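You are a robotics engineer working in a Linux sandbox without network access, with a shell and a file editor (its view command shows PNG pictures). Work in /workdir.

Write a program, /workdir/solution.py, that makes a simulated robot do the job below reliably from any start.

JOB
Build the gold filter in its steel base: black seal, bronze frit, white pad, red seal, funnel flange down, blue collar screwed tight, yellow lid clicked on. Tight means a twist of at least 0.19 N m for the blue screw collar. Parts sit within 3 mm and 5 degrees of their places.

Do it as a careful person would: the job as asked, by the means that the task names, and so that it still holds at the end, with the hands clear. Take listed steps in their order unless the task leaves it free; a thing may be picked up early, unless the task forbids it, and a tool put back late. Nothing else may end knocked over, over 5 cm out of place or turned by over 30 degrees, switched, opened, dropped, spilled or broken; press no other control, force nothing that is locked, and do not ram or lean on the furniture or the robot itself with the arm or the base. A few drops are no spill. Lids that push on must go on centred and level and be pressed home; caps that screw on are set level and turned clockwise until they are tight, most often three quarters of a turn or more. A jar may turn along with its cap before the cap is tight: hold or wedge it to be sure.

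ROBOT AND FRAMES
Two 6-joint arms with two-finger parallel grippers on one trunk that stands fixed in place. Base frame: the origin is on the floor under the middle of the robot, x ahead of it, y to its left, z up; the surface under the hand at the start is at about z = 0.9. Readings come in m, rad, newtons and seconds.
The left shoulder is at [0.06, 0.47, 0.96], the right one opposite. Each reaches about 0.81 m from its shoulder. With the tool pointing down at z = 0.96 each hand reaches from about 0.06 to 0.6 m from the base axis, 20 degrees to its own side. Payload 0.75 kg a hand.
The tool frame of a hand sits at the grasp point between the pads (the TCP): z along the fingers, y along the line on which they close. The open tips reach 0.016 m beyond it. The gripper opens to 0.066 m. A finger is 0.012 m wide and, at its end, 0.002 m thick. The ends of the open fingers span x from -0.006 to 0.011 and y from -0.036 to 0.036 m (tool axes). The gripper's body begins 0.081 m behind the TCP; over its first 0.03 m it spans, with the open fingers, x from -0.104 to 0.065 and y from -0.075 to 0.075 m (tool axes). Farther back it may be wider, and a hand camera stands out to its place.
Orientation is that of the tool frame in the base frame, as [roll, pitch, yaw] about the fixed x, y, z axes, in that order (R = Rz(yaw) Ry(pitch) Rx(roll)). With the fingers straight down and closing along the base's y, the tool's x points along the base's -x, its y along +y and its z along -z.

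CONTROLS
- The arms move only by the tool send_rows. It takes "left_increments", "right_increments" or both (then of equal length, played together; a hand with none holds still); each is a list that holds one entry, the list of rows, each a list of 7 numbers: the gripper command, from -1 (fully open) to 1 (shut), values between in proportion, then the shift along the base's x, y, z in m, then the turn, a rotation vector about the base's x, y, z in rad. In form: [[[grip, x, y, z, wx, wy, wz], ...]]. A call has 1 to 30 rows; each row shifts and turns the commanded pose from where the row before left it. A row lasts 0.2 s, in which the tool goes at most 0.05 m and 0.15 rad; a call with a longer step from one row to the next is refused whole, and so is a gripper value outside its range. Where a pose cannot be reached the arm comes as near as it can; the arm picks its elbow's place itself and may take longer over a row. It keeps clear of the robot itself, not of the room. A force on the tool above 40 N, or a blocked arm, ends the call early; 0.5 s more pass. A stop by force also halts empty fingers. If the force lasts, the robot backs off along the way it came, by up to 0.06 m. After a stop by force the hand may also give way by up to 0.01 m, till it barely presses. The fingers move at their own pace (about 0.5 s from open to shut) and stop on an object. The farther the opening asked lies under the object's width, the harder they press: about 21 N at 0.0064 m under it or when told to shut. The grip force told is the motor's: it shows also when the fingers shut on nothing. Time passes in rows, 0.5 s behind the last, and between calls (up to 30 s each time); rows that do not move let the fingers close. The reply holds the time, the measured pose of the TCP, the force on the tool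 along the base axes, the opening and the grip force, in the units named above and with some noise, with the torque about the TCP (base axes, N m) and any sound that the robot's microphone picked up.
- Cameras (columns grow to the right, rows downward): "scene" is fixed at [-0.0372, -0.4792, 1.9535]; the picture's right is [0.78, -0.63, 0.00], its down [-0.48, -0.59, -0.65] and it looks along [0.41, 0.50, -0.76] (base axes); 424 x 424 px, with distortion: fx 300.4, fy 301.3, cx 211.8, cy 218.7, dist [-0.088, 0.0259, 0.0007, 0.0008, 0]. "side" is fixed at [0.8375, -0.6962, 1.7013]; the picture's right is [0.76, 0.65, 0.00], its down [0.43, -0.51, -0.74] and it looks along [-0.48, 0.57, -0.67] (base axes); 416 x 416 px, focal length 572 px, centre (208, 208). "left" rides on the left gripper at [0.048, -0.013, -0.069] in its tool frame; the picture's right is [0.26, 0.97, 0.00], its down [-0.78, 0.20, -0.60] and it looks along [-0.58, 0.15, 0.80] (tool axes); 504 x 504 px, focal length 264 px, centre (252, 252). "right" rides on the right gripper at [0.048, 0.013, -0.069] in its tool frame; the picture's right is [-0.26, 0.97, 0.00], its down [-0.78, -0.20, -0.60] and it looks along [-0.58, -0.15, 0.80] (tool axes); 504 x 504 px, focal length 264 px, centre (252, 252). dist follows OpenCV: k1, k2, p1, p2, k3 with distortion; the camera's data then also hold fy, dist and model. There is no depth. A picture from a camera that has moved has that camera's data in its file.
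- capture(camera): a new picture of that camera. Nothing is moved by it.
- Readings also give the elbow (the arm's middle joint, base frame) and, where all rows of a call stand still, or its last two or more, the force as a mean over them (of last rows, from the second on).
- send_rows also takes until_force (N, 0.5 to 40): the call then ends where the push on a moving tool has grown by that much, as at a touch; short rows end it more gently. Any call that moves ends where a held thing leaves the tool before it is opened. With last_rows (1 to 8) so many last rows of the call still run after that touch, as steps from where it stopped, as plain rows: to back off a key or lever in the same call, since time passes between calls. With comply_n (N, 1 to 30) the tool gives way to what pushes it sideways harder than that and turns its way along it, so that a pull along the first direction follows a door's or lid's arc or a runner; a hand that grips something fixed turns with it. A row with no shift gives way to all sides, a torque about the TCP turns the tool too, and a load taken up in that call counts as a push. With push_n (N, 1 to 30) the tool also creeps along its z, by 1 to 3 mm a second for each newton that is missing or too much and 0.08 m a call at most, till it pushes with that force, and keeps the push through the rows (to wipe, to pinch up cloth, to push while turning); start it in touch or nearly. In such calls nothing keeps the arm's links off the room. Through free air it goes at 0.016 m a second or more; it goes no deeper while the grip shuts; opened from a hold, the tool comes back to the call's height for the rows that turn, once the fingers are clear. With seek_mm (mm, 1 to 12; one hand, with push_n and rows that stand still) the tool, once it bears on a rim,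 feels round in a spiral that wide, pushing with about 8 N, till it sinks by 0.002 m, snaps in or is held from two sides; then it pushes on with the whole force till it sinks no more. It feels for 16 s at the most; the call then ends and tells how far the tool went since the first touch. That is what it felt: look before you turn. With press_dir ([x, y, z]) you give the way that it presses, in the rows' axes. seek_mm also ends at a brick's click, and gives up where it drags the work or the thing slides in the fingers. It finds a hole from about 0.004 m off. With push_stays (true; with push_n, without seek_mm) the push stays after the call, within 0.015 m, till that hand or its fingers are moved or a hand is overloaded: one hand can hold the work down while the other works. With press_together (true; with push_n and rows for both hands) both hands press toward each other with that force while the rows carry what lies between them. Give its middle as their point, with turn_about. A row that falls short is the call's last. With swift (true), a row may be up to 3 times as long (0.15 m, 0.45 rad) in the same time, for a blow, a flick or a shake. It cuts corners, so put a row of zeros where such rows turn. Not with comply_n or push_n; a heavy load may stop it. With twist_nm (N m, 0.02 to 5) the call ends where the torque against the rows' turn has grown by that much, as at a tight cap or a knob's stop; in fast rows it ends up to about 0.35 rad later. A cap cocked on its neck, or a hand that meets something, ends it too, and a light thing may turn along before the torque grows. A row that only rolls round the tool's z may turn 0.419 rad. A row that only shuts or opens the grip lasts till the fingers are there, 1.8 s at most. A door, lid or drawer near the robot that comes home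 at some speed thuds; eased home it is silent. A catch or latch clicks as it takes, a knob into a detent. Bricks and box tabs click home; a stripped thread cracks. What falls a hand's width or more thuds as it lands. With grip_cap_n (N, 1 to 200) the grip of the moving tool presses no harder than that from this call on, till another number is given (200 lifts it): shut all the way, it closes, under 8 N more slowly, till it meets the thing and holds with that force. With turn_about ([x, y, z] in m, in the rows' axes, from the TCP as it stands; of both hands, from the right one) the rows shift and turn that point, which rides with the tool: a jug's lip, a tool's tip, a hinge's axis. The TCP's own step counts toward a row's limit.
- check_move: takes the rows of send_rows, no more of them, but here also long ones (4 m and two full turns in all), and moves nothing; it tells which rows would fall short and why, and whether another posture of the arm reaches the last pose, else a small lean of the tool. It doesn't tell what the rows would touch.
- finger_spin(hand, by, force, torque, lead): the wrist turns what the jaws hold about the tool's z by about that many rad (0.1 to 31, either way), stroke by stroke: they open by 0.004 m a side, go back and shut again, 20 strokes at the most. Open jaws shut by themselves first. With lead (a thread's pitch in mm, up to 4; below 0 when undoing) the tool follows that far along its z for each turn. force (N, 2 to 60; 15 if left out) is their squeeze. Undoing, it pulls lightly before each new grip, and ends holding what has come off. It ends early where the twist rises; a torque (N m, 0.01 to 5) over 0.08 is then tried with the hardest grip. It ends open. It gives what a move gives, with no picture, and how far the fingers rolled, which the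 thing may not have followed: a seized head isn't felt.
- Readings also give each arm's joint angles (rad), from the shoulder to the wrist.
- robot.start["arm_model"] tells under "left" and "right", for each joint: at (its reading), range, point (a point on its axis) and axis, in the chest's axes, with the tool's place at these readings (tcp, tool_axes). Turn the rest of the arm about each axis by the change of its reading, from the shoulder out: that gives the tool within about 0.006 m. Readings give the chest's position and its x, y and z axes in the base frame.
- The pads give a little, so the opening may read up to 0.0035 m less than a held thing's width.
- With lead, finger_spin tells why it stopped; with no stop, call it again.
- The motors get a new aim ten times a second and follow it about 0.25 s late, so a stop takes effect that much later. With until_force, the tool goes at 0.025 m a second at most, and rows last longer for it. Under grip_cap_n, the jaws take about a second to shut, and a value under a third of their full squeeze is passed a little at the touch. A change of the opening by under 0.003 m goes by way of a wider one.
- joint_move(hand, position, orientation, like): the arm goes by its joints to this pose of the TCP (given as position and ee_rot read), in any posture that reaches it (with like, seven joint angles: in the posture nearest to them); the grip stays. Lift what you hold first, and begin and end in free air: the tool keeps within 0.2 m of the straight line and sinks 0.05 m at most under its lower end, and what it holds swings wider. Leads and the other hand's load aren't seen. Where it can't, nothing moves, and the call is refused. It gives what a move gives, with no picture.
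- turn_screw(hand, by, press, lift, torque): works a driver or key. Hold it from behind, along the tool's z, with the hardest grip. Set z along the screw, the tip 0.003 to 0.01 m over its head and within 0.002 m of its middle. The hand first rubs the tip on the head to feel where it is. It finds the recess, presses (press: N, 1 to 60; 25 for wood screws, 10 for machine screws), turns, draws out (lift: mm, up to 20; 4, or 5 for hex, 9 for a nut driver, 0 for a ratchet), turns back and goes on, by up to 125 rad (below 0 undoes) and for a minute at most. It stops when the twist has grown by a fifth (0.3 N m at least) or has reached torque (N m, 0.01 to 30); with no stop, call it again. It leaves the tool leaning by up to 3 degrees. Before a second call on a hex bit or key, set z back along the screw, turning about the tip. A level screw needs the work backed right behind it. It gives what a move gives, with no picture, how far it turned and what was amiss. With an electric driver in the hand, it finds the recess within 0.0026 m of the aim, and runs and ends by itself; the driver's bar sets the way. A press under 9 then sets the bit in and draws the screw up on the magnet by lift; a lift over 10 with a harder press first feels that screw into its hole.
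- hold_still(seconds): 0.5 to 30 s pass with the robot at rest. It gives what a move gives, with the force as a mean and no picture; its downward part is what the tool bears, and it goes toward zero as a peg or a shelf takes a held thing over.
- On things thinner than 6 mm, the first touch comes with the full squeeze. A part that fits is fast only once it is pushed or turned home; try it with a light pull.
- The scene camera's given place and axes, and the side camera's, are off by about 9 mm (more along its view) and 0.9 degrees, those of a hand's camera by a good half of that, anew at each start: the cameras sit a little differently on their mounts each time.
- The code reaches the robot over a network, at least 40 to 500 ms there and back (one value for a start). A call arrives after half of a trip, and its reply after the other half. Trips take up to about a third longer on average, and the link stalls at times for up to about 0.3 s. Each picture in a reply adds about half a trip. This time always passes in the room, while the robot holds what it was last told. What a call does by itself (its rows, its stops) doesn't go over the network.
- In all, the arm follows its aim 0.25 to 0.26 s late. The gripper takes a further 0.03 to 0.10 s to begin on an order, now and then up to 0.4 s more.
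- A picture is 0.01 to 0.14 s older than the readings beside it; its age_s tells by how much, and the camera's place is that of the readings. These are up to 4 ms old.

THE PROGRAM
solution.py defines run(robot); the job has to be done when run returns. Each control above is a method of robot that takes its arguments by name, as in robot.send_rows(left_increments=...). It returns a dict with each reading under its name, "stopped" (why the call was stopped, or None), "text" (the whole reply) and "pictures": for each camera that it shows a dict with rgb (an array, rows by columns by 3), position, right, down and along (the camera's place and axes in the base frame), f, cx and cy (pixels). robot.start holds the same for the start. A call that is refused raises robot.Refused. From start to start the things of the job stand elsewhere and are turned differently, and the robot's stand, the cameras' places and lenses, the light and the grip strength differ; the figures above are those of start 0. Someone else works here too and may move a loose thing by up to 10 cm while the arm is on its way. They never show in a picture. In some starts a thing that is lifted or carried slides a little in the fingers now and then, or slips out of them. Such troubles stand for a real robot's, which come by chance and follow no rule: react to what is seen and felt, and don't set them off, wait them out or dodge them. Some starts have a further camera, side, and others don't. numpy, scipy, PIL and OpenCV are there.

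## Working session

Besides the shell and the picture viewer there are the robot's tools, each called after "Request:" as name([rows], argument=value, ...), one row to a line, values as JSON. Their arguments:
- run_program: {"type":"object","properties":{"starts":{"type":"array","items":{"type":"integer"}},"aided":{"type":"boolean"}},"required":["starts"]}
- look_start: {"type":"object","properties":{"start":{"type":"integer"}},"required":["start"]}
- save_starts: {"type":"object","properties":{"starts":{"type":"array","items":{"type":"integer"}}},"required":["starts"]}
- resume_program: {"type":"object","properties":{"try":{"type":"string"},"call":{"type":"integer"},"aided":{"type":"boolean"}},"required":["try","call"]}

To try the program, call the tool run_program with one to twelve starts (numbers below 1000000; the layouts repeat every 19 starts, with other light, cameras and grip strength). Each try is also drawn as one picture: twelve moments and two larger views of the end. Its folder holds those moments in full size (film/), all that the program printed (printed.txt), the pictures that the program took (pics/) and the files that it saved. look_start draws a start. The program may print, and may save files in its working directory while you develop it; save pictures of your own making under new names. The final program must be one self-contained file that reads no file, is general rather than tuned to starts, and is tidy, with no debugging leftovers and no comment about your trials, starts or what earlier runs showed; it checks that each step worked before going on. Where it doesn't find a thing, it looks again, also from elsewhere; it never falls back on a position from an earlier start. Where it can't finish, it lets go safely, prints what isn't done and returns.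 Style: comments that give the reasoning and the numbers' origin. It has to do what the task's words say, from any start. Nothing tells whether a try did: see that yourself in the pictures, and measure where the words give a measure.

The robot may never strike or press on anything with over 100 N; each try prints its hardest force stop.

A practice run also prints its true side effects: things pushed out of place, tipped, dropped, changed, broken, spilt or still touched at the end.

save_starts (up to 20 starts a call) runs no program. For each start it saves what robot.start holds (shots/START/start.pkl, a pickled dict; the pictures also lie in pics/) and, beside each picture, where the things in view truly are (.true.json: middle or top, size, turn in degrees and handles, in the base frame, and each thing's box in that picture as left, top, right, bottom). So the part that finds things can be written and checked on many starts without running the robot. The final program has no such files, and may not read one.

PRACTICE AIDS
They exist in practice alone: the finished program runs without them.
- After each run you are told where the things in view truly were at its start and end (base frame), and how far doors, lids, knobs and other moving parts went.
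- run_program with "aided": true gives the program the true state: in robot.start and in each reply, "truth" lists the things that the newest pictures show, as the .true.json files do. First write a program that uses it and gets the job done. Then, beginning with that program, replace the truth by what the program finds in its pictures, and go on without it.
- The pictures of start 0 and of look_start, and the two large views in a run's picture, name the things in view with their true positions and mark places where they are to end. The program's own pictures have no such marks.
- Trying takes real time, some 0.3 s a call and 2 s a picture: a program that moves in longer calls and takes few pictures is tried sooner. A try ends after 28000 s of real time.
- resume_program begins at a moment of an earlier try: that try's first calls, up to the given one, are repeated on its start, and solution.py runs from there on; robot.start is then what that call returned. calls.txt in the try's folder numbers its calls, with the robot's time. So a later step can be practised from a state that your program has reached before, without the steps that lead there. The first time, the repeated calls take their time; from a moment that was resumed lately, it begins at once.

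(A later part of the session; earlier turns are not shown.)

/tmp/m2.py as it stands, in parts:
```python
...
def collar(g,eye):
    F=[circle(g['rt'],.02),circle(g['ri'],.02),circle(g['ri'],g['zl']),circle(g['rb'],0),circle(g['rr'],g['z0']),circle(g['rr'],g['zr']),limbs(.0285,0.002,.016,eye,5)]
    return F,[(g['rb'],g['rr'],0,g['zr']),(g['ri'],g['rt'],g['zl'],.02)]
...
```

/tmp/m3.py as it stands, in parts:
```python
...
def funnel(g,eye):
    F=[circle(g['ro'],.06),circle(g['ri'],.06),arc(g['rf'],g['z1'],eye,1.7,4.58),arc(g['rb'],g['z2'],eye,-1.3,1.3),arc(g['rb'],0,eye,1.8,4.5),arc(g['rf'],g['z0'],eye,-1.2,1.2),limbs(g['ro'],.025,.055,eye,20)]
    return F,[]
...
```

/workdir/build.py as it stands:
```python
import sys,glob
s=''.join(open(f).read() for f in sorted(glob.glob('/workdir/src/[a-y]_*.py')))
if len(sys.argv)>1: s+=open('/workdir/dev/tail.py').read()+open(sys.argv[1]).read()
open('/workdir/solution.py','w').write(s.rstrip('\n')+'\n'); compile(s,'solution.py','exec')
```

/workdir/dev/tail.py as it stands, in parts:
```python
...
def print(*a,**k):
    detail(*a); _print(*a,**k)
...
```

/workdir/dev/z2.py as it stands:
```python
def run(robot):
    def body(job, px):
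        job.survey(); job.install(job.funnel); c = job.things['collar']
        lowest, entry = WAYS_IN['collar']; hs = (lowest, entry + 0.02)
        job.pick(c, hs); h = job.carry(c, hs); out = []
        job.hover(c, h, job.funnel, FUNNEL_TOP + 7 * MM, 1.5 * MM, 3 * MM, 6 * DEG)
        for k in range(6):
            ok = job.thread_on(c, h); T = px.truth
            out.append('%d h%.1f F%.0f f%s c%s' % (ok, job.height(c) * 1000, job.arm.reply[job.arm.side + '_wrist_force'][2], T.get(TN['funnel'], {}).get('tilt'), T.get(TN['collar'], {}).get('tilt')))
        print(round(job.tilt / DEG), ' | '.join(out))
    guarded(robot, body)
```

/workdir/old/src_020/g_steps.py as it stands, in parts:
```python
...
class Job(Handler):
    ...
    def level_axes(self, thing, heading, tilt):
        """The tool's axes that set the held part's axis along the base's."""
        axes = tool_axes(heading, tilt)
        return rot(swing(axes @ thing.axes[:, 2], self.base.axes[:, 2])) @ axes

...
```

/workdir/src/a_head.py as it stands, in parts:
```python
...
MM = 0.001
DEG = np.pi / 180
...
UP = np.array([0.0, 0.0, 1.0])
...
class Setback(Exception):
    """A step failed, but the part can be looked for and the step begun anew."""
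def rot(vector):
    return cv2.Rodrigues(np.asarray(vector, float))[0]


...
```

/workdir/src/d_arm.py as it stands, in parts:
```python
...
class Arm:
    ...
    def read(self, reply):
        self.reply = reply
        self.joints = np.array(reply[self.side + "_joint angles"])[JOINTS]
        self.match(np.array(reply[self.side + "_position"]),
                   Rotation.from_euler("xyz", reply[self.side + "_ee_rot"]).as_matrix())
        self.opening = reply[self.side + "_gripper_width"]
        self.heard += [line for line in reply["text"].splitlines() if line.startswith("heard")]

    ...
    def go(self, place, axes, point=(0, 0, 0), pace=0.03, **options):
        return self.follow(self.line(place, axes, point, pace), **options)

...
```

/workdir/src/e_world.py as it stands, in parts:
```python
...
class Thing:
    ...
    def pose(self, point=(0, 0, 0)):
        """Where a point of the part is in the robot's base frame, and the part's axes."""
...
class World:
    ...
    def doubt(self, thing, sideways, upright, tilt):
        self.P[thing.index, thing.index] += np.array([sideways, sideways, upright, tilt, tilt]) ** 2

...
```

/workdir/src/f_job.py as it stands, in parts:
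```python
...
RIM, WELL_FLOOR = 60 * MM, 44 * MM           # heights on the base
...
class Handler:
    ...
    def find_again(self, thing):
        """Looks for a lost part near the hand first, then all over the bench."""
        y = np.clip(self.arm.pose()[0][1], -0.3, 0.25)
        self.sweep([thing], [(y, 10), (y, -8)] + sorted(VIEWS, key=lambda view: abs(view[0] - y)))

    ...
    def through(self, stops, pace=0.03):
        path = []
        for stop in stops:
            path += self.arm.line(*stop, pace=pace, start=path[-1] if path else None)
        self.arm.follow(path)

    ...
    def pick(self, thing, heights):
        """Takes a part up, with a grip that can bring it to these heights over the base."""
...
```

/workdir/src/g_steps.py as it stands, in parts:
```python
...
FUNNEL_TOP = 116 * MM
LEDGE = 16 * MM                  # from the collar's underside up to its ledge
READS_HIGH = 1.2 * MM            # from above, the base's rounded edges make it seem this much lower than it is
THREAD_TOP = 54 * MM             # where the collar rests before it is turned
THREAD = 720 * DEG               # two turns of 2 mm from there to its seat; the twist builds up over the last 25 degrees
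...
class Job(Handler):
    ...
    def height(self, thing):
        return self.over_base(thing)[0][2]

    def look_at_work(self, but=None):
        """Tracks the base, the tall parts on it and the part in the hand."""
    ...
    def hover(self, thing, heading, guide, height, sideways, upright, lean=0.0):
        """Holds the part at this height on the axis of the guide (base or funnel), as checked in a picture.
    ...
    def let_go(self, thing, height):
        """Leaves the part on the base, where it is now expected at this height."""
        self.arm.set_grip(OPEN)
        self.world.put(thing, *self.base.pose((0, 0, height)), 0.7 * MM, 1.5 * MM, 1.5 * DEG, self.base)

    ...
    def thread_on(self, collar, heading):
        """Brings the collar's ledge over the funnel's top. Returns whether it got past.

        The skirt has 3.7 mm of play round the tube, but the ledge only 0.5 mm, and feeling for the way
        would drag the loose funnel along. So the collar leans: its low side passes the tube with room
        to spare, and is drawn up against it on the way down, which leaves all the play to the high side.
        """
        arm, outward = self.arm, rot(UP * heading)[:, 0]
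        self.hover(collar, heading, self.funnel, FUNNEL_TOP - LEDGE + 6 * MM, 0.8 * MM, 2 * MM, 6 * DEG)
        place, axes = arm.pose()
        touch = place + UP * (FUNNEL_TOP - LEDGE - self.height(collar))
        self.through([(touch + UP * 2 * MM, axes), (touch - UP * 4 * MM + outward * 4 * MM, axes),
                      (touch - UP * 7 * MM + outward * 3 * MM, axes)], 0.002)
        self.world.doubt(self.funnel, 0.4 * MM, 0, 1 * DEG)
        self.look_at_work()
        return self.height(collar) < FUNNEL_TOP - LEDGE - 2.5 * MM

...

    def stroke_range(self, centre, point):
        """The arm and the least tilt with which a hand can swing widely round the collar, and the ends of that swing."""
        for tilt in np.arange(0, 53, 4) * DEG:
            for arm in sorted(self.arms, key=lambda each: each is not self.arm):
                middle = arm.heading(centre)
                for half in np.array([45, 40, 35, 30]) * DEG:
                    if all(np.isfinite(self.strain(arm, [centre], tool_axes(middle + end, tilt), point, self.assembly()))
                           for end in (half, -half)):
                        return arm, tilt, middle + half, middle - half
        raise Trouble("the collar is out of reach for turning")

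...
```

Request:
run_program(starts=[12,31,33,29,11], aided=true)

```text
start 12: the program ran to its end; ended at 173 s after 123 calls; force stops 0; side effects: gf collar is still touched; picture: runs/032_start12/film.png
truly, at the start (base frame, m): steel filter base middle [0.346, -0.078, 0.93], turned -89.0 degrees; black seal middle [0.286, 0.114, 0.916], turned -121.0 degrees; bronze frit middle [0.347, 0.077, 0.917], turned -121.0 degrees; white filter pad middle [0.324, 0.176, 0.916], turned -121.0 degrees; red seal middle [0.385, 0.138, 0.916], turned -121.0 degrees; clear filter funnel middle [0.467, 0.078, 0.93], turned 81.0 degrees; blue screw collar middle [0.423, -0.202, 0.91], turned 124.0 degrees; yellow funnel lid middle [0.478, -0.109, 0.906], turned -3.0 degrees; disc rest middle [0.336, 0.126, 0.907], turned -121.0 degrees; waste bottle cap middle [0.665, 0.065, 1.064], turned -90.0 degrees; waste bottle middle [0.665, 0.065, 0.986], turned -90.0 degrees; memory module middle [0.612, -0.295, 0.905], turned -85.0 degrees
truly, at the end (base frame, m): steel filter base middle [0.346, -0.078, 0.93], turned -89.0 degrees; black seal middle [0.286, 0.114, 0.916], turned -121.0 degrees; bronze frit middle [0.347, 0.077, 0.917], turned -121.0 degrees; white filter pad middle [0.324, 0.176, 0.916], turned -121.0 degrees; red seal middle [0.385, 0.138, 0.916], turned -121.0 degrees; clear filter funnel middle [0.335, -0.077, 0.985], turned 60.0 degrees; blue screw collar middle [0.336, -0.075, 1.009], turned 143.0 degrees; yellow funnel lid middle [0.478, -0.109, 0.906], turned -3.0 degrees; disc rest middle [0.336, 0.126, 0.907], turned -121.0 degrees; hood light switch middle [0.459, 0.3, 1.3], turned to 14.0 degrees (shut -14.0,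 open 14.0); short stir bar middle [0.674, -0.085, 0.908], turned -82.0 degrees; waste bottle cap middle [0.665, 0.065, 1.064], turned -90.0 degrees; waste bottle middle [0.665, 0.065, 0.986], turned -90.0 degrees; glass dish middle [0.685, -0.085, 0.907], turned -90.0 degrees; memory module middle [0.612, -0.295, 0.905], turned -85.0 degrees; long stir bar middle [0.696, -0.085, 0.908], turned -102.0 degrees
truly, parts that move: hood light switch turns from -14 (shut) to 14 (open) degrees: 14 at the start, 14 to 14 on the way, 14 at the end
SLID collar call 123 [ 1.   0.  -0.1] 7
0 0 h98.0 F1 f0 c7 | 1 h95.9 F1 f0 c7 | 1 h96.6 F1 f0 c7 | 1 h92.6 F1 f1 c6 | 1 h91.6 F1 f2 c6 | 0 h101.2 F7 f0 c1
cpu 13

start 31: the program ran to its end; ended at 175 s after 132 calls; force stops 0; side effects: gf collar is still touched; picture: runs/032_start31/film.png
truly, at the start (base frame, m): steel filter base middle [0.346, -0.078, 0.93], turned -89.0 degrees; black seal middle [0.286, 0.115, 0.916], turned -121.0 degrees; bronze frit middle [0.347, 0.077, 0.917], turned -121.0 degrees; white filter pad middle [0.324, 0.176, 0.916], turned -121.0 degrees; red seal middle [0.385, 0.138, 0.916], turned -121.0 degrees; clear filter funnel middle [0.467, 0.078, 0.93], turned 81.0 degrees; blue screw collar middle [0.423, -0.202, 0.91], turned 124.0 degrees; yellow funnel lid middle [0.478, -0.109, 0.906], turned -3.0 degrees; disc rest middle [0.335, 0.126, 0.907], turned -121.0 degrees; memory module middle [0.612, -0.295, 0.905], turned -85.0 degrees; waste bottle cap middle [0.665, 0.065, 1.064], turned -90.0 degrees; intake tray middle [0.645, -0.3, 0.916], turned -86.0 degrees; memory module middle [0.646, -0.302, 0.905], turned -87.0 degrees; waste bottle middle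 [0.665, 0.065, 0.986], turned -90.0 degrees; laptop memory module middle [0.678, -0.255, 0.905], turned -86.0 degrees; short stir bar middle [0.674, -0.085, 0.908], turned -82.0 degrees
truly, at the end (base frame, m): steel filter base middle [0.346, -0.078, 0.93], turned -89.0 degrees; black seal middle [0.286, 0.115, 0.916], turned -121.0 degrees; bronze frit middle [0.347, 0.077, 0.917], turned -121.0 degrees; white filter pad middle [0.324, 0.176, 0.916], turned -121.0 degrees; red seal middle [0.385, 0.138, 0.916], turned -121.0 degrees; clear filter funnel middle [0.336, -0.077, 0.986], turned 62.0 degrees; blue screw collar middle [0.337, -0.075, 1.004], turned 143.0 degrees; yellow funnel lid middle [0.478, -0.109, 0.906], turned -3.0 degrees; disc rest middle [0.335, 0.126, 0.907], turned -121.0 degrees; short stir bar middle [0.674, -0.085, 0.908], turned -82.0 degrees; waste bottle middle [0.665, 0.065, 0.986], turned -90.0 degrees; waste bottle cap middle [0.665, 0.065, 1.064], turned -90.0 degrees; glass dish middle [0.685, -0.085, 0.907], turned -90.0 degrees; memory module middle [0.612, -0.295, 0.905], turned -85.0 degrees; long stir bar middle [0.696, -0.085, 0.908], turned -102.0 degrees; intake tray middle [0.645, -0.3, 0.916], turned -86.0 degrees
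SLID funnel call 29 [1.5 0.1 2.7] 0
SLID collar call 94 [ 1.2  0.  -0.2] 7
0 1 h94.8 F1 f0 c7 | 0 h101.4 F8 f0 c0 | 1 h96.5 F-1 f2 c6 | 1 h95.7 F2 f0 c6 | 0 h101.7 F7 f1 c7 | 1 h96.1 F2 f1 c6
cpu 11

start 33: the program ran to its end; ended at 187 s after 114 calls; force stops 0; side effects: gf collar is still touched; picture: runs/032_start33/film.png
truly, at the start (base frame, m): steel filter base middle [0.377, -0.102, 0.93], turned 14.0 degrees; black seal middle [0.346, 0.041, 0.916], turned -97.0 degrees; bronze frit middle [0.418, 0.032, 0.917], turned -97.0 degrees; white filter pad middle [0.355, 0.112, 0.916], turned -97.0 degrees; red seal middle [0.427, 0.103, 0.916], turned -97.0 degrees; clear filter funnel middle [0.304, -0.321, 0.93], turned -153.0 degrees; blue screw collar middle [0.313, -0.233, 0.91], turned -104.0 degrees; yellow funnel lid middle [0.498, -0.24, 0.906], turned 41.0 degrees; disc rest middle [0.386, 0.072, 0.907], turned -97.0 degrees; hood light switch middle [0.459, 0.25, 1.3], turned to 14.0 degrees (shut -14.0, open 14.0); waste bottle cap middle [0.665, 0.015, 1.064], turned -90.0 degrees; waste bottle middle [0.665, 0.015, 0.986], turned -90.0 degrees; wash bottle middle [0.676, 0.124, 1.005], turned -30.0 degrees; memory module middle [0.612, -0.345, 0.905], turned -85.0 degrees
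truly, at the end (base frame, m): steel filter base middle [0.377, -0.102, 0.93], turned 14.0 degrees; black seal middle [0.346, 0.041, 0.916], turned -97.0 degrees; bronze frit middle [0.418, 0.032, 0.917], turned -97.0 degrees; white filter pad middle [0.355, 0.112, 0.916], turned -97.0 degrees; red seal middle [0.427, 0.103, 0.916], turned -97.0 degrees; clear filter funnel middle [0.38, -0.113, 0.988], turned -125.0 degrees; blue screw collar middle [0.384, -0.113, 1.01], turned -83.0 degrees; yellow funnel lid middle [0.498, -0.24, 0.906], turned 41.0 degrees; disc rest middle [0.386, 0.072, 0.907], turned -97.0 degrees; hood light switch middle [0.459, 0.25, 1.3], turned to 14.0 degrees (shut -14.0, open 14.0); waste bottle cap middle [0.665, 0.015, 1.064], turned -90.0 degrees; waste bottle middle [0.665, 0.015, 0.986], turned -90.0 degrees; glass dish middle [0.685, -0.135, 0.907], turned -90.0 degrees; long stir bar middle [0.696, -0.135, 0.908], turned -102.0 degrees; memory module middle [0.612, -0.345, 0.905], turned -85.0 degrees; laptop memory module middle [0.678, -0.305, 0.905], turned -86.0 degrees
truly, parts that move: hood light switch turns from -14 (shut) to 14 (open) degrees: 14 at the start, 14 to 14 on the way, 14 at the end
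funnel: it is not where it was; trying again
0 1 h94.2 F2 f0 c6 | 0 h103.5 F4 f0 c7 | 1 h91.5 F2 f0 c6 | 1 h93.7 F3 f0 c6 | 1 h96.7 F1 f0 c6 | 0 h101.3 F6 f18 c8
cpu 11

start 29: the program ran to its end; ended at 97 s after 58 calls; force stops 0; side effects: none; picture: runs/032_start29/film.png
truly, at the start (base frame, m): steel filter base middle [0.341, -0.081, 0.93], turned -80.0 degrees; black seal middle [0.365, 0.062, 0.916], turned -97.0 degrees; bronze frit middle [0.436, 0.053, 0.917], turned -97.0 degrees; white filter pad middle [0.374, 0.134, 0.916], turned -97.0 degrees; red seal middle [0.446, 0.124, 0.916], turned -97.0 degrees; clear filter funnel middle [0.281, -0.21, 0.93], turned -19.0 degrees; blue screw collar middle [0.312, -0.305, 0.91], turned 135.0 degrees; yellow funnel lid middle [0.41, -0.193, 0.906], turned -63.0 degrees; disc rest middle [0.405, 0.093, 0.907], turned -97.0 degrees; hood light switch middle [0.459, 0.25, 1.3], turned to 14.0 degrees (shut -14.0, open 14.0); waste bottle cap middle [0.665, 0.015, 1.064], turned -90.0 degrees; memory module middle [0.612, -0.345, 0.905], turned -85.0 degrees; waste bottle middle [0.665, 0.015, 0.986], turned -90.0 degrees; wash bottle middle [0.676, 0.125, 1.005], turned -30.0 degrees; intake tray middle [0.645, -0.35, 0.916], turned -86.0 degrees; memory module middle [0.646, -0.352, 0.905], turned -87.0 degrees
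truly, at the end (base frame, m): steel filter base middle [0.341, -0.081, 0.93], turned -80.0 degrees; black seal middle [0.365, 0.062, 0.916], turned -97.0 degrees; bronze frit middle [0.436, 0.053, 0.917], turned -97.0 degrees; white filter pad middle [0.374, 0.134, 0.916], turned -97.0 degrees; red seal middle [0.446, 0.124, 0.916], turned -97.0 degrees; clear filter funnel middle [0.33, -0.083, 0.985], turned -19.0 degrees; blue screw collar middle [0.372, -0.313, 0.91], turned 132.0 degrees; yellow funnel lid middle [0.41, -0.193, 0.906], turned -63.0 degrees; hood light switch middle [0.459, 0.25, 1.3], turned to 14.0 degrees (shut -14.0, open 14.0); memory module middle [0.612, -0.345, 0.905], turned -85.0 degrees; intake tray middle [0.645, -0.35, 0.916], turned -86.0 degrees; memory module middle [0.646, -0.352, 0.905], turned -87.0 degrees; laptop memory module middle [0.678, -0.305, 0.905], turned -86.0 degrees; laptop memory module middle [0.683, -0.385, 0.905], turned -84.0 degrees; short stir bar middle [0.674, -0.135, 0.908], turned -82.0 degrees; glass dish middle [0.685, -0.135, 0.907], turned -90.0 degrees
truly, parts that move: hood light switch turns from -14 (shut) to 14 (open) degrees: 14 at the start, 14 to 14 on the way, 14 at the end
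Traceback (most recent call last):
  File "solution.py", line 1758, in guarded
    try: body(job, px)
         ~~~~^^^^^^^^^
  File "solution.py", line 1769, in body
    job.pick(c, hs); h = job.carry(c, hs); out = []
    ~~~~~~~~^^^^^^^
  File "solution.py", line 1167, in pick
    place = target()
  File "solution.py", line 1158, in target
    raise Setback("it is not where it was")
<run_path>.Setback: it is not where it was

cpu 7

start 11: the program ran to its end; ended at 181 s after 126 calls; force stops 0; side effects: gf collar is still touched; picture: runs/032_start11/film.png
truly, at the start (base frame, m): steel filter base middle [0.427, -0.023, 0.93], turned -87.0 degrees; black seal middle [0.404, 0.131, 0.916], turned -100.0 degrees; bronze frit middle [0.475, 0.118, 0.917], turned -100.0 degrees; white filter pad middle [0.417, 0.201, 0.916], turned -100.0 degrees; red seal middle [0.488, 0.189, 0.916], turned -100.0 degrees; clear filter funnel middle [0.407, -0.136, 0.93], turned -14.0 degrees; blue screw collar middle [0.517, -0.169, 0.91], turned -89.0 degrees; yellow funnel lid middle [0.417, -0.33, 0.906], turned 110.0 degrees; disc rest middle [0.446, 0.16, 0.907], turned -100.0 degrees; hood light switch middle [0.559, 0.3, 1.3], turned to 14.0 degrees (shut -14.0, open 14.0)
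truly, at the end (base frame, m): steel filter base middle [0.427, -0.023, 0.93], turned -87.0 degrees; black seal middle [0.404, 0.131, 0.916], turned -100.0 degrees; bronze frit middle [0.475, 0.118, 0.917], turned -100.0 degrees; white filter pad middle [0.417, 0.201, 0.916], turned -100.0 degrees; red seal middle [0.488, 0.189, 0.916], turned -100.0 degrees; clear filter funnel middle [0.416, -0.024, 0.985], turned 2.0 degrees; blue screw collar middle [0.417, -0.024, 1.005], turned -70.0 degrees; yellow funnel lid middle [0.417, -0.33, 0.906], turned 110.0 degrees; disc rest middle [0.446, 0.16, 0.907], turned -100.0 degrees; waste bottle middle [0.765, 0.065, 0.986], turned -90.0 degrees; waste bottle cap middle [0.765, 0.065, 1.064], turned -90.0 degrees; hood light switch middle [0.559, 0.3, 1.3], turned to 14.0 degrees (shut -14.0, open 14.0); short stir bar middle [0.774, -0.085, 0.908], turned -82.0 degrees; glass dish middle [0.785, -0.085, 0.907], turned -90.0 degrees; long stir bar middle [0.796, -0.085, 0.908], turned -102.0 degrees; memory module middle [0.712, -0.295, 0.905], turned -85.0 degrees
truly, parts that move: hood light switch turns from -14 (shut) to 14 (open) degrees: 14 at the start, 14 to 14 on the way, 14 at the end
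funnel: it is not where it was; trying again
20 1 h96.1 F0 f0 c7 | 0 h98.0 F3 f0 c6 | 0 h98.4 F1 f0 c6 | 0 h103.0 F1 f0 c7 | 0 h97.6 F4 f0 c6 | 1 h95.8 F2 f0 c6
cpu 15
```

```bash
cd /workdir && for s in 12 31 33; do echo == $s; awk '/MARK .above collar/,0' runs/032_start$s/detail.txt | grep -v " base  " | awk '/ L[0-9]+ . funnel/{f=$0; sub(/.*over/,"",f); next} / L[0-9]+ . collar/{k=$2; if(k!=last){c=$0; sub(/.*over/,"",c); print k, "C" c, " || F" f}; last=k; next} /send_rows/{n=$4; if(n>5) print "   rows",n,$6,$7,$8,$9,$10,$11,$12}' | cut -c1-170; done
```

```text
== 12
L20 C [ -1.8  -0.3 121.5] 5.8 TRUE [ -1.  -2. 119.] tilt 6  || F [-0.9  0.5 56.2] 0.3 TRUE [-0.  0. 55.] tilt 0
L21 C [ -0.5   1.2 106.4] 6.6 TRUE [ -0.   0. 104.] tilt 7  || F [-0.9  0.5 56.5] 0.2 TRUE [-0.  0. 55.] tilt 0
L22 C [ -1.4   1.4 106.6] 6.4 TRUE [ -1.   0. 105.] tilt 7  || F [-0.9  0.4 56.7] 0.1 TRUE [-0.  0. 55.] tilt 0
L23 C [ -1.4   0.3 105.4] 6.2 TRUE [ -1.  -1. 103.] tilt 7  || F [-0.8  0.3 56.8] 0.0 TRUE [-0.  0. 55.] tilt 0
   rows 9 [0.3351, -0.069, 1.0159] F [3.8, 3.7, 1.4]
L24 C [-0.4  2.5 98. ] 6.7 TRUE [-0.  2. 96.] tilt 7  || F [-0.8  0.2 56.8] 0.0 TRUE [-0.  1. 55.] tilt 0
L25 C [ -0.6   1.1 104.2] 6.0 TRUE [ -1.   0. 102.] tilt 6  || F [-0.9  0.3 57. ] 0.3 TRUE [-1.  0. 55.] tilt 0
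   rows 9 [0.3357, -0.0688, 1.0139] F [3.3, 4.2, 1.0]
L26 C [ 0.4  2.4 95.9] 6.2 TRUE [-0.  2. 94.] tilt 7  || F [-0.9  0.2 56.9] 0.3 TRUE [-0.  1. 55.] tilt 0
L27 C [ -0.6   0.9 106.2] 6.0 TRUE [ -1.   0. 104.] tilt 6  || F [-0.8  0.4 57. ] 0.3 TRUE [-0.  1. 55.] tilt 0
   rows 10 [0.336, -0.0681, 1.0145] F [4.0, 5.3, 1.3]
L28 C [ 0.7  3.1 96.6] 6.3 TRUE [-0.  2. 95.] tilt 7  || F [-0.8  0.4 57.1] 0.2 TRUE [-0.  1. 55.] tilt 0
L29 C [ -0.3   1.5 105.4] 6.3 TRUE [ -0.   1. 103.] tilt 7  || F [-0.6  0.5 57.2] 0.5 TRUE [-0.  1. 55.] tilt 0
L30 C [ -0.8   1.2 104.9] 6.1 TRUE [ -1.   1. 103.] tilt 6  || F [-0.6  0.4 57.2] 0.3 TRUE [-0.  1. 55.] tilt 0
L31 C [ -1.    1.4 105.3] 6.1 TRUE [ -1.   1. 103.] tilt 6  || F [-0.5  0.4 57.2] 0.2 TRUE [-0.  1. 55.] tilt 0
L32 C [ -0.9   1.5 105.3] 6.1 TRUE [ -1.   1. 103.] tilt 6  || F [-0.5  0.4 57.2] 0.2 TRUE [-0.  1. 55.] tilt 0
L33 C [ -1.    0.6 105. ] 5.9 TRUE [ -1.   0. 103.] tilt 6  || F [-0.5  0.4 57.2] 0.2 TRUE [-0.  1. 55.] tilt 0
   rows 9 [0.3359, -0.067, 1.0106] F [4.1, 5.8, 1.2]
L34 C [ 0.6  3.5 92.6] 5.8 TRUE [-0.  3. 91.] tilt 6  || F [-0.5  0.4 57.2] 0.1 TRUE [-0.  1. 56.] tilt 1
L35 C [ -0.6   2.8 106.9] 6.4 TRUE [ -1.   2. 105.] tilt 7  || F [-0.3  0.5 57.3] 1.3 TRUE [-0.  1. 55.] tilt 0
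L36 C [ -1.1   1.5 105.4] 6.1 TRUE [ -1.   1. 103.] tilt 6  || F [-0.3  0.1 57.3] 1.0 TRUE [-0.  1. 55.] tilt 0
L37 C [ -1.    1.7 104.7] 6.1 TRUE [ -1.   1. 102.] tilt 6  || F [-0.2  0.1 57.3] 0.7 TRUE [-0.  1. 55.] tilt 0
L38 C [ -0.6   0.8 104.6] 6.0 TRUE [ -1.   1. 102.] tilt 6  || F [-0.2  0.1 57.3] 0.6 TRUE [-0.  1. 55.] tilt 0
   rows 9 [0.3371, -0.0672, 1.009] F [4.1, 4.7, 1.1]
L39 C [ 2.   3.2 91.7] 5.6 TRUE [ 2.  3. 89.] tilt 6  || F [-0.2  0.1 57.2] 0.5 TRUE [ 1.  1. 56.] tilt 2
   rows 6 [0.3355, -0.0695, 1.0223] F [1.0, 2.2, -0.2]
L40 C [ -0.4   0.9 107.2] 6.3 TRUE [ -1.   1. 105.] tilt 7  || F [-0.2  0.1 57.2] 0.5 TRUE [-0.  1. 55.] tilt 0
   rows 10 [0.3362, -0.067, 1.0189] F [2.8, 4.3, 6.7]
L41 C [  1.4   3.9 101.2] 7.0 TRUE [ 1.  3. 99.] tilt 1  || F [-0.2  0.2 57.3] 0.1 TRUE [-0.  1. 55.] tilt 0
== 31
L23 C [ -0.8  -0.3 124.6] 5.7 TRUE [ -0.  -1. 122.] tilt 6  || F [-0.2  0.1 56.4] 0.2 TRUE [-0.  0. 55.] tilt 0
L24 C [ -0.2  -0.  105.5] 6.1 TRUE [ -0.  -1. 103.] tilt 6  || F [-0.2  0.  56.5] 0.2 TRUE [-0.  0. 55.] tilt 0
   rows 9 [0.3362, -0.0704, 1.013] F [3.1, 4.3, 0.7]
L25 C [ 0.9  1.1 94.9] 6.4 TRUE [ 1.  0. 93.] tilt 7  || F [-0.2 -0.1 56.6] 0.2 TRUE [ 1.  0. 55.] tilt 0
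L26 C [ -0.4   0.3 106. ] 6.0 TRUE [ -0.   0. 104.] tilt 6  || F [-0.1 -0.3 56.7] 0.2 TRUE [-0. -1. 55.] tilt 0
L27 C [ -0.6   0.1 106.1] 6.2 TRUE [ -1.   0. 104.] tilt 6  || F [-0.2 -0.5 56.7] 0.2 TRUE [-0. -1. 55.] tilt 0
L28 C [ -0.7  -0.6 107.4] 6.2 TRUE [ -1.  -1. 105.] tilt 6  || F [-0.2 -0.6 56.8] 0.2 TRUE [-0. -1. 55.] tilt 0
   rows 10 [0.3373, -0.0677, 1.019] F [4.3, 6.2, 7.6]
L29 C [  2.4   3.5 101.3] 7.6 TRUE [ 2.  3. 99.] tilt 0  || F [-0.2 -0.6 56.8] 0.2 TRUE [-0.  0. 55.] tilt 0
L30 C [ -0.3   0.1 104.7] 6.0 TRUE [ -0.   0. 102.] tilt 5  || F [-0.7 -1.  56.7] 1.9 TRUE [-0.  0. 55.] tilt 0
L31 C [  0.9   0.7 107.1] 6.1 TRUE [  1.   1. 105.] tilt 6  || F [-0.6 -1.  56.5] 2.1 TRUE [-0.  0. 55.] tilt 0
   rows 10 [0.3366, -0.0691, 1.0148] F [1.9, 2.4, -0.9]
L32 C [ 2.4  2.7 96.5] 6.0 TRUE [ 3.  3. 94.] tilt 6  || F [-0.6 -1.  56.4] 2.1 TRUE [ 1.  1. 56.] tilt 2
   rows 6 [0.3348, -0.0715, 1.0212] F [1.0, 1.0, -2.8]
L33 C [ -0.5   0.1 104.5] 5.9 TRUE [ -1.   0. 103.] tilt 6  || F [-0.4 -0.7 56.4] 0.5 TRUE [-0.  1. 55.] tilt 0
   rows 9 [0.3349, -0.071, 1.015] F [3.5, 4.3, 1.8]
L34 C [ 1.1  1.  95.7] 6.0 TRUE [ 1.  1. 94.] tilt 6  || F [-0.5 -0.7 56.5] 0.5 TRUE [-0.  1. 55.] tilt 0
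L35 C [  0.2   0.4 106.3] 6.3 TRUE [ -0.   0. 105.] tilt 6  || F [-0.5 -0.6 56.6] 0.2 TRUE [-0.  1. 55.] tilt 0
L36 C [ -1.1   0.2 104.9] 6.1 TRUE [ -1.   0. 103.] tilt 6  || F [-0.8 -0.7 56.7] 0.2 TRUE [-0.  1. 55.] tilt 0
L37 C [ -0.8   0.2 104.6] 6.1 TRUE [ -1.   0. 103.] tilt 6  || F [-0.8 -0.7 56.7] 0.2 TRUE [-0.  1. 55.] tilt 0
   rows 9 [0.3352, -0.0699, 1.0214] F [1.5, 1.7, 6.9]
L38 C [  1.5   2.2 101.6] 7.1 TRUE [  1.   2. 101.] tilt 7  || F [-0.7 -0.7 56.7] 0.3 TRUE [ 1.  1. 55.] tilt 1
L39 C [ -0.8  -0.1 107.7] 6.2 TRUE [ -1.   0. 106.] tilt 6  || F [-0.7 -0.5 56.8] 0.7 TRUE [-0.  0. 55.] tilt 0
   rows 10 [0.3361, -0.0693, 1.0151] F [2.5, 4.2, 1.5]
L40 C [ 2.1  2.8 96.1] 6.3 TRUE [ 2.  3. 94.] tilt 6  || F [-0.5 -0.3 56.8] 0.5 TRUE [ 1.  1. 56.] tilt 1
== 33
L23 C [ -0.3  -1.6 123. ] 6.4 TRUE [ -1.  -2. 121.] tilt 6  || F [-0.5 -0.5 56.1] 0.4 TRUE [ 0. -1. 55.] tilt 0
L24 C [ -0.1  -0.8 105.3] 6.2 TRUE [  0.  -1. 103.] tilt 6  || F [-0.5 -0.5 55.9] 0.4 TRUE [ 0. -1. 55.] tilt 0
   rows 9 [0.3858, -0.1177, 1.0126] F [5.3, 5.2, 1.8]
L25 C [ 1.3  1.6 94.2] 6.2 TRUE [ 1.  1. 93.] tilt 6  || F [-0.6 -0.5 56. ] 0.3 TRUE [ 0. -0. 55.] tilt 0
L26 C [  0.1  -0.1 107. ] 6.3 TRUE [  0.  -1. 105.] tilt 7  || F [-0.3 -0.1 56.5] 0.2 TRUE [ 0. -0. 55.] tilt 0
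   rows 10 [0.3868, -0.1167, 1.0214] F [2.5, 1.6, 4.1]
L27 C [  2.7   2.8 103.5] 7.4 TRUE [  2.   2. 102.] tilt 7  || F [-0.3 -0.2 56.5] 0.2 TRUE [ 1. -0. 55.] tilt 0
L28 C [ -0.   -0.4 105.8] 6.0 TRUE [  0.  -1. 104.] tilt 6  || F [-0.8 -0.7 56.5] 1.2 TRUE [ 0. -0. 55.] tilt 0
   rows 9 [0.3865, -0.1182, 1.0098] F [4.8, 5.7, 1.6]
L29 C [ 1.6  0.8 91.6] 5.7 TRUE [ 2. -0. 90.] tilt 6  || F [-0.9 -0.8 56.5] 1.2 TRUE [ 0. -0. 55.] tilt 0
   rows 6 [0.385, -0.1201, 1.0243] F [3.2, 2.6, -0.3]
L30 C [ -1.1  -0.9 107.1] 5.8 TRUE [ -1.  -1. 105.] tilt 6  || F [-0.8 -0.4 56.6] 0.6 TRUE [ 0. -1. 55.] tilt 0
L31 C [ -0.1  -1.3 106.7] 5.9 TRUE [  0.  -2. 105.] tilt 6  || F [-0.6 -0.5 56.6] 0.5 TRUE [ 0. -1. 55.] tilt 0
   rows 10 [0.3868, -0.1179, 1.0116] F [4.4, 5.6, 2.9]
L32 C [ 2.1  1.2 93.7] 5.9 TRUE [ 2.  1. 92.] tilt 6  || F [-0.6 -0.5 56.6] 0.5 TRUE [ 1. -0. 55.] tilt 0
   rows 6 [0.3849, -0.1205, 1.0221] F [-0.4, -0.1, -3.2]
L33 C [  0.1  -1.5 107. ] 6.2 TRUE [  0.  -2. 105.] tilt 6  || F [-0.5 -0.5 56.7] 0.5 TRUE [ 0. -1. 55.] tilt 0
L34 C [  0.1  -0.6 105.2] 6.2 TRUE [  0.  -1. 103.] tilt 6  || F [-0.5 -0.5 56.7] 0.4 TRUE [ 0. -1. 55.] tilt 0
   rows 9 [0.3864, -0.1178, 1.015] F [3.3, 4.0, 1.0]
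L35 C [ 1.6  1.2 96.7] 6.4 TRUE [ 2.  1. 95.] tilt 6  || F [-0.5 -0.5 56.7] 0.4 TRUE [ 1. -0. 55.] tilt 0
L36 C [ -0.5  -0.6 107.4] 6.1 TRUE [ -1.  -1. 106.] tilt 6  || F [-0.4 -0.5 56.8] 0.2 TRUE [-3. -1. 59.] tilt 14
   rows 10 [0.3887, -0.1188, 1.0188] F [6.3, 5.2, 5.6]
L37 C [  4.3   0.8 101.3] 7.6 TRUE [  4.  -0. 100.] tilt 8  || F [-0.4 -0.5 56.8] 0.2 TRUE [ 0. -0. 58.] tilt 18
```

```bash
cd /workdir && python - <<'E'
def sub(f,a,b):
    s=open(f).read(); assert s.count(a)==1,(f,a,s.count(a)); open(f,'w').write(s.replace(a,b))
sub('src/g_steps.py','''        self.through([(touch + UP * 2 * MM, axes), (touch - UP * 4 * MM + outward * 4 * MM, axes),
                      (touch - UP * 7 * MM + outward * 3 * MM, axes)], 0.002)
''','''        self.through([(touch + (outward * out - UP * down) * MM, axes) for out, down in ((0, 2), (3, 6), (2, 10))], 0.002)
''')
sub('src/g_steps.py','FUNNEL_TOP - LEDGE - 2.5 * MM','FUNNEL_TOP - LEDGE - 1.5 * MM')
sub('dev/z2.py',"job.pick(c, hs); h =","""
        try: job.pick(c, hs)
        except Setback: job.find_again(c); job.pick(c, hs)
        h =""")
sub('dev/z2.py',"range(6)","range(7)")
s=open('dev/z2.py').read().replace("        print(round","            if ok: job.arm.go(job.funnel.pose((0,0,0.05))[0], job.level_axes(c,h), c.place, 0.004)\n        print(round"); open('dev/z2.py','w').write(s)
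E
python build.py dev/z2.py
```

```text
(no output)
```

Request:
run_program(starts=[31,33,29,35], aided=true)

```text
start 31: the program ran to its end; ended at 227 s after 168 calls; force stops 0; side effects: gf collar is still touched; picture: runs/033_start31/film.png
truly, at the start (base frame, m): steel filter base middle [0.346, -0.078, 0.93], turned -89.0 degrees; black seal middle [0.286, 0.115, 0.916], turned -121.0 degrees; bronze frit middle [0.347, 0.077, 0.917], turned -121.0 degrees; white filter pad middle [0.324, 0.176, 0.916], turned -121.0 degrees; red seal middle [0.385, 0.138, 0.916], turned -121.0 degrees; clear filter funnel middle [0.467, 0.078, 0.93], turned 81.0 degrees; blue screw collar middle [0.423, -0.202, 0.91], turned 124.0 degrees; yellow funnel lid middle [0.478, -0.109, 0.906], turned -3.0 degrees; disc rest middle [0.335, 0.126, 0.907], turned -121.0 degrees; memory module middle [0.612, -0.295, 0.905], turned -85.0 degrees; waste bottle cap middle [0.665, 0.065, 1.064], turned -90.0 degrees; intake tray middle [0.645, -0.3, 0.916], turned -86.0 degrees; memory module middle [0.646, -0.302, 0.905], turned -87.0 degrees; waste bottle middle [0.665, 0.065, 0.986], turned -90.0 degrees; laptop memory module middle [0.678, -0.255, 0.905], turned -86.0 degrees; short stir bar middle [0.674, -0.085, 0.908], turned -82.0 degrees
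truly, at the end (base frame, m): steel filter base middle [0.346, -0.078, 0.93], turned -89.0 degrees; bronze frit middle [0.347, 0.077, 0.917], turned -121.0 degrees; white filter pad middle [0.324, 0.176, 0.916], turned -121.0 degrees; red seal middle [0.385, 0.138, 0.916], turned -121.0 degrees; clear filter funnel middle [0.335, -0.078, 0.985], turned 62.0 degrees; blue screw collar middle [0.334, -0.077, 1.016], turned 137.0 degrees; yellow funnel lid middle [0.478, -0.109, 0.906], turned -3.0 degrees; disc rest middle [0.335, 0.126, 0.907], turned -121.0 degrees; short stir bar middle [0.674, -0.085, 0.908], turned -82.0 degrees; waste bottle cap middle [0.665, 0.065, 1.064], turned -90.0 degrees; waste bottle middle [0.665, 0.065, 0.986], turned -90.0 degrees; glass dish middle [0.685, -0.085, 0.907], turned -90.0 degrees; memory module middle [0.612, -0.295, 0.905], turned -85.0 degrees; long stir bar middle [0.696, -0.085, 0.908], turned -102.0 degrees; intake tray middle [0.645, -0.3, 0.916], turned -86.0 degrees; memory module middle [0.646, -0.302, 0.905], turned -87.0 degrees
SLID collar call 117 [ 1.2  0.1 -0.1] 7
0 1 h88.1 F-0 f0 c5 | 1 h89.1 F2 f0 c6 | 0 h101.3 F8 f0 c1 | 1 h92.1 F1 f0 c6 | 1 h93.3 F1 f0 c6 | 1 h91.7 F0 f0 c6 | 1 h89.6 F1 f0 c6
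cpu 14

start 33: the program ran to its end; ended at 227 s after 136 calls; force stops 0; side effects: gf collar is still touched; picture: runs/033_start33/film.png
truly, at the start (base frame, m): steel filter base middle [0.377, -0.102, 0.93], turned 14.0 degrees; black seal middle [0.346, 0.041, 0.916], turned -97.0 degrees; bronze frit middle [0.418, 0.032, 0.917], turned -97.0 degrees; white filter pad middle [0.355, 0.112, 0.916], turned -97.0 degrees; red seal middle [0.427, 0.103, 0.916], turned -97.0 degrees; clear filter funnel middle [0.304, -0.321, 0.93], turned -153.0 degrees; blue screw collar middle [0.313, -0.233, 0.91], turned -104.0 degrees; yellow funnel lid middle [0.498, -0.24, 0.906], turned 41.0 degrees; disc rest middle [0.386, 0.072, 0.907], turned -97.0 degrees; hood light switch middle [0.459, 0.25, 1.3], turned to 14.0 degrees (shut -14.0, open 14.0); waste bottle cap middle [0.665, 0.015, 1.064], turned -90.0 degrees; waste bottle middle [0.665, 0.015, 0.986], turned -90.0 degrees; wash bottle middle [0.676, 0.124, 1.005], turned -30.0 degrees; memory module middle [0.612, -0.345, 0.905], turned -85.0 degrees
truly, at the end (base frame, m): steel filter base middle [0.377, -0.102, 0.93], turned 14.0 degrees; black seal middle [0.346, 0.041, 0.916], turned -97.0 degrees; bronze frit middle [0.418, 0.032, 0.917], turned -97.0 degrees; white filter pad middle [0.355, 0.112, 0.916], turned -97.0 degrees; red seal middle [0.427, 0.103, 0.916], turned -97.0 degrees; clear filter funnel middle [0.38, -0.114, 0.985], turned -133.0 degrees; blue screw collar middle [0.38, -0.114, 1.014], turned -83.0 degrees; yellow funnel lid middle [0.498, -0.24, 0.906], turned 41.0 degrees; disc rest middle [0.386, 0.072, 0.907], turned -97.0 degrees; hood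 light switch middle [0.459, 0.25, 1.3], turned to 14.0 degrees (shut -14.0, open 14.0); waste bottle cap middle [0.665, 0.015, 1.064], turned -90.0 degrees; waste bottle middle [0.665, 0.015, 0.986], turned -90.0 degrees; short stir bar middle [0.674, -0.135, 0.908], turned -82.0 degrees; glass dish middle [0.685, -0.135, 0.907], turned -90.0 degrees; long stir bar middle [0.696, -0.135, 0.908], turned -102.0 degrees; memory module middle [0.612, -0.345, 0.905], turned -85.0 degrees
truly, parts that move: hood light switch turns from -14 (shut) to 14 (open) degrees: 14 at the start, 14 to 14 on the way, 14 at the end
0 1 h93.6 F2 f0 c8 | 1 h95.0 F2 f0 c8 | 1 h92.1 F2 f0 c7 | 1 h91.7 F1 f0 c8 | 1 h93.3 F2 f0 c7 | 1 h90.2 F1 f0 c6 | 1 h91.8 F2 f0 c7
cpu 12

start 29: the program ran to its end; ended at 197 s after 123 calls; force stops 0; side effects: gf collar is still touched; picture: runs/033_start29/film.png
truly, at the start (base frame, m): steel filter base middle [0.341, -0.081, 0.93], turned -80.0 degrees; black seal middle [0.365, 0.062, 0.916], turned -97.0 degrees; bronze frit middle [0.436, 0.053, 0.917], turned -97.0 degrees; white filter pad middle [0.374, 0.134, 0.916], turned -97.0 degrees; red seal middle [0.446, 0.124, 0.916], turned -97.0 degrees; clear filter funnel middle [0.281, -0.21, 0.93], turned -19.0 degrees; blue screw collar middle [0.312, -0.305, 0.91], turned 135.0 degrees; yellow funnel lid middle [0.41, -0.193, 0.906], turned -63.0 degrees; disc rest middle [0.405, 0.093, 0.907], turned -97.0 degrees; hood light switch middle [0.459, 0.25, 1.3], turned to 14.0 degrees (shut -14.0, open 14.0); waste bottle cap middle [0.665, 0.015, 1.064], turned -90.0 degrees; memory module middle [0.612, -0.345, 0.905], turned -85.0 degrees; waste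 bottle middle [0.665, 0.015, 0.986], turned -90.0 degrees; wash bottle middle [0.676, 0.125, 1.005], turned -30.0 degrees; intake tray middle [0.645, -0.35, 0.916], turned -86.0 degrees; memory module middle [0.646, -0.352, 0.905], turned -87.0 degrees
truly, at the end (base frame, m): steel filter base middle [0.341, -0.081, 0.93], turned -80.0 degrees; black seal middle [0.365, 0.062, 0.916], turned -97.0 degrees; bronze frit middle [0.436, 0.053, 0.917], turned -97.0 degrees; white filter pad middle [0.374, 0.134, 0.916], turned -97.0 degrees; red seal middle [0.446, 0.124, 0.916], turned -97.0 degrees; clear filter funnel middle [0.33, -0.082, 0.985], turned -14.0 degrees; blue screw collar middle [0.33, -0.083, 1.008], turned 157.0 degrees; yellow funnel lid middle [0.41, -0.193, 0.906], turned -63.0 degrees; disc rest middle [0.405, 0.093, 0.907], turned -97.0 degrees; hood light switch middle [0.459, 0.25, 1.3], turned to 14.0 degrees (shut -14.0, open 14.0); waste bottle cap middle [0.665, 0.015, 1.064], turned -90.0 degrees; waste bottle middle [0.665, 0.015, 0.986], turned -90.0 degrees; glass dish middle [0.685, -0.135, 0.907], turned -90.0 degrees; memory module middle [0.612, -0.345, 0.905], turned -85.0 degrees; wash bottle middle [0.676, 0.125, 1.005], turned -30.0 degrees; intake tray middle [0.645, -0.35, 0.916], turned -86.0 degrees
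truly, parts that move: hood light switch turns from -14 (shut) to 14 (open) degrees: 14 at the start, 14 to 14 on the way, 14 at the end
0 1 h97.9 F6 f0 c8 | 1 h92.0 F2 f0 c7 | 0 h98.6 F8 f1 c8 | 1 h87.9 F1 f0 c7 | 1 h91.4 F2 f0 c6 | 0 h100.4 F8 f2 c7 | 0 h99.9 F8 f1 c8
cpu 13

start 35: the program ran to its end; ended at 239 s after 136 calls; force stops 0; side effects: gf collar is still touched; picture: runs/033_start35/film.png
truly, at the start (base frame, m): steel filter base middle [0.469, -0.046, 0.93], turned 96.0 degrees; black seal middle [0.365, 0.063, 0.916], turned -89.0 degrees; bronze frit middle [0.437, 0.064, 0.917], turned -89.0 degrees; white filter pad middle [0.364, 0.135, 0.916], turned -89.0 degrees; red seal middle [0.436, 0.136, 0.916], turned -89.0 degrees; clear filter funnel middle [0.355, -0.034, 0.93], turned -145.0 degrees; blue screw collar middle [0.475, -0.177, 0.91], turned 59.0 degrees; yellow funnel lid middle [0.346, -0.188, 0.906], turned 115.0 degrees; disc rest middle [0.401, 0.099, 0.907], turned -89.0 degrees; hood light switch middle [0.509, 0.3, 1.3], turned to 14.0 degrees (shut -14.0, open 14.0)
truly, at the end (base frame, m): steel filter base middle [0.469, -0.046, 0.93], turned 96.0 degrees; black seal middle [0.365, 0.063, 0.916], turned -89.0 degrees; bronze frit middle [0.437, 0.064, 0.917], turned -89.0 degrees; white filter pad middle [0.364, 0.135, 0.916], turned -89.0 degrees; red seal middle [0.436, 0.136, 0.916], turned -89.0 degrees; clear filter funnel middle [0.48, -0.044, 0.985], turned -155.0 degrees; blue screw collar middle [0.48, -0.043, 1.015], turned 70.0 degrees; yellow funnel lid middle [0.346, -0.188, 0.906], turned 115.0 degrees; disc rest middle [0.401, 0.099, 0.907], turned -89.0 degrees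; waste bottle cap middle [0.715, 0.065, 1.064], turned -90.0 degrees; waste bottle middle [0.715, 0.065, 0.986], turned -90.0 degrees; short stir bar middle [0.724, -0.085, 0.908], turned -82.0 degrees; glass dish middle [0.735, -0.085, 0.907], turned -90.0 degrees; long stir bar middle [0.746, -0.085, 0.908], turned -102.0 degrees; hood light switch middle [0.509, 0.3, 1.3], turned to 14.0 degrees (shut -14.0, open 14.0); memory module middle [0.662, -0.295, 0.905], turned -85.0 degrees
truly, parts that move: hood light switch turns from -14 (shut) to 14 (open) degrees: 14 at the start, 14 to 14 on the way, 14 at the end
24 1 h94.1 F1 f0 c6 | 1 h91.5 F1 f0 c7 | 1 h98.1 F3 f0 c7 | 1 h97.3 F3 f0 c7 | 1 h95.2 F2 f0 c7 | 0 h99.2 F6 f0 c7 | 1 h92.4 F0 f0 c6
cpu 12
```

```bash
cd /workdir && python - <<'E'
a=open('src/g_steps.py').read(); i=a.index('        arm, outward = self.arm, rot(UP'); j=a.index('    def stroke_range')
a=a[:i]+'''        self.hover(collar, heading, self.funnel, FUNNEL_TOP - LEDGE + 6 * MM, 0.8 * MM, 2 * MM, COLLAR_LEAN)
        top, outward = self.funnel.pose((0, 0, self.funnel.shape.height))[0], rot(UP * heading)[:, 0]
        ledge = collar.place + collar.axes[:, 2] * LEDGE
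        leaning, level = self.arm.pose()[1], self.level_axes(collar, heading)
        self.through([(top + (outward * out - UP * down) * MM, axes, ledge)
                      for out, down, axes in ((-1.5, 2, leaning), (1.5, 6, leaning), (0.5, 11, level))], 0.002)
        self.world.doubt(self.funnel, 0.4 * MM, 0, 1 * DEG)
        self.look_at_work()
        return self.height(collar) < FUNNEL_TOP - LEDGE - 1.5 * MM

    def set_collar(self, thing, heading):
        self.hover(thing, heading, self.funnel, FUNNEL_TOP + 7 * MM, 1.5 * MM, 3 * MM, COLLAR_LEAN)
        if not any(self.thread_on(thing, heading) for _ in range(8)):
            raise Setback("it does not go over the funnel")
        # The tube guides it over the neck better than the soft arm does.
        self.hover(thing, heading, self.base, RIM + 4 * MM, 1 * MM, 3 * MM)
        self.let_go(thing, THREAD_TOP)

'''+a[j:]
a=a.replace('''up to its ledge
''','''up to its ledge
COLLAR_LEAN = 5 * DEG            # at 8 degrees the ledge, 4 mm thick, would wedge on the tube
''')
open('src/g_steps.py','w').write(a)
s=open('dev/z2.py').read().replace("            if ok: job.arm.go(job.funnel.pose((0,0,0.05))[0], job.level_axes(c,h), c.place, 0.004)\n","            if ok: job.arm.go(job.funnel.pose((0,0,0.05))[0], job.level_axes(c,h), c.place, 0.004)\n").replace('6 * DEG','COLLAR_LEAN'); open('dev/z2.py','w').write(s)
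E
python build.py dev/z2.py
```

```text
(no output)
```

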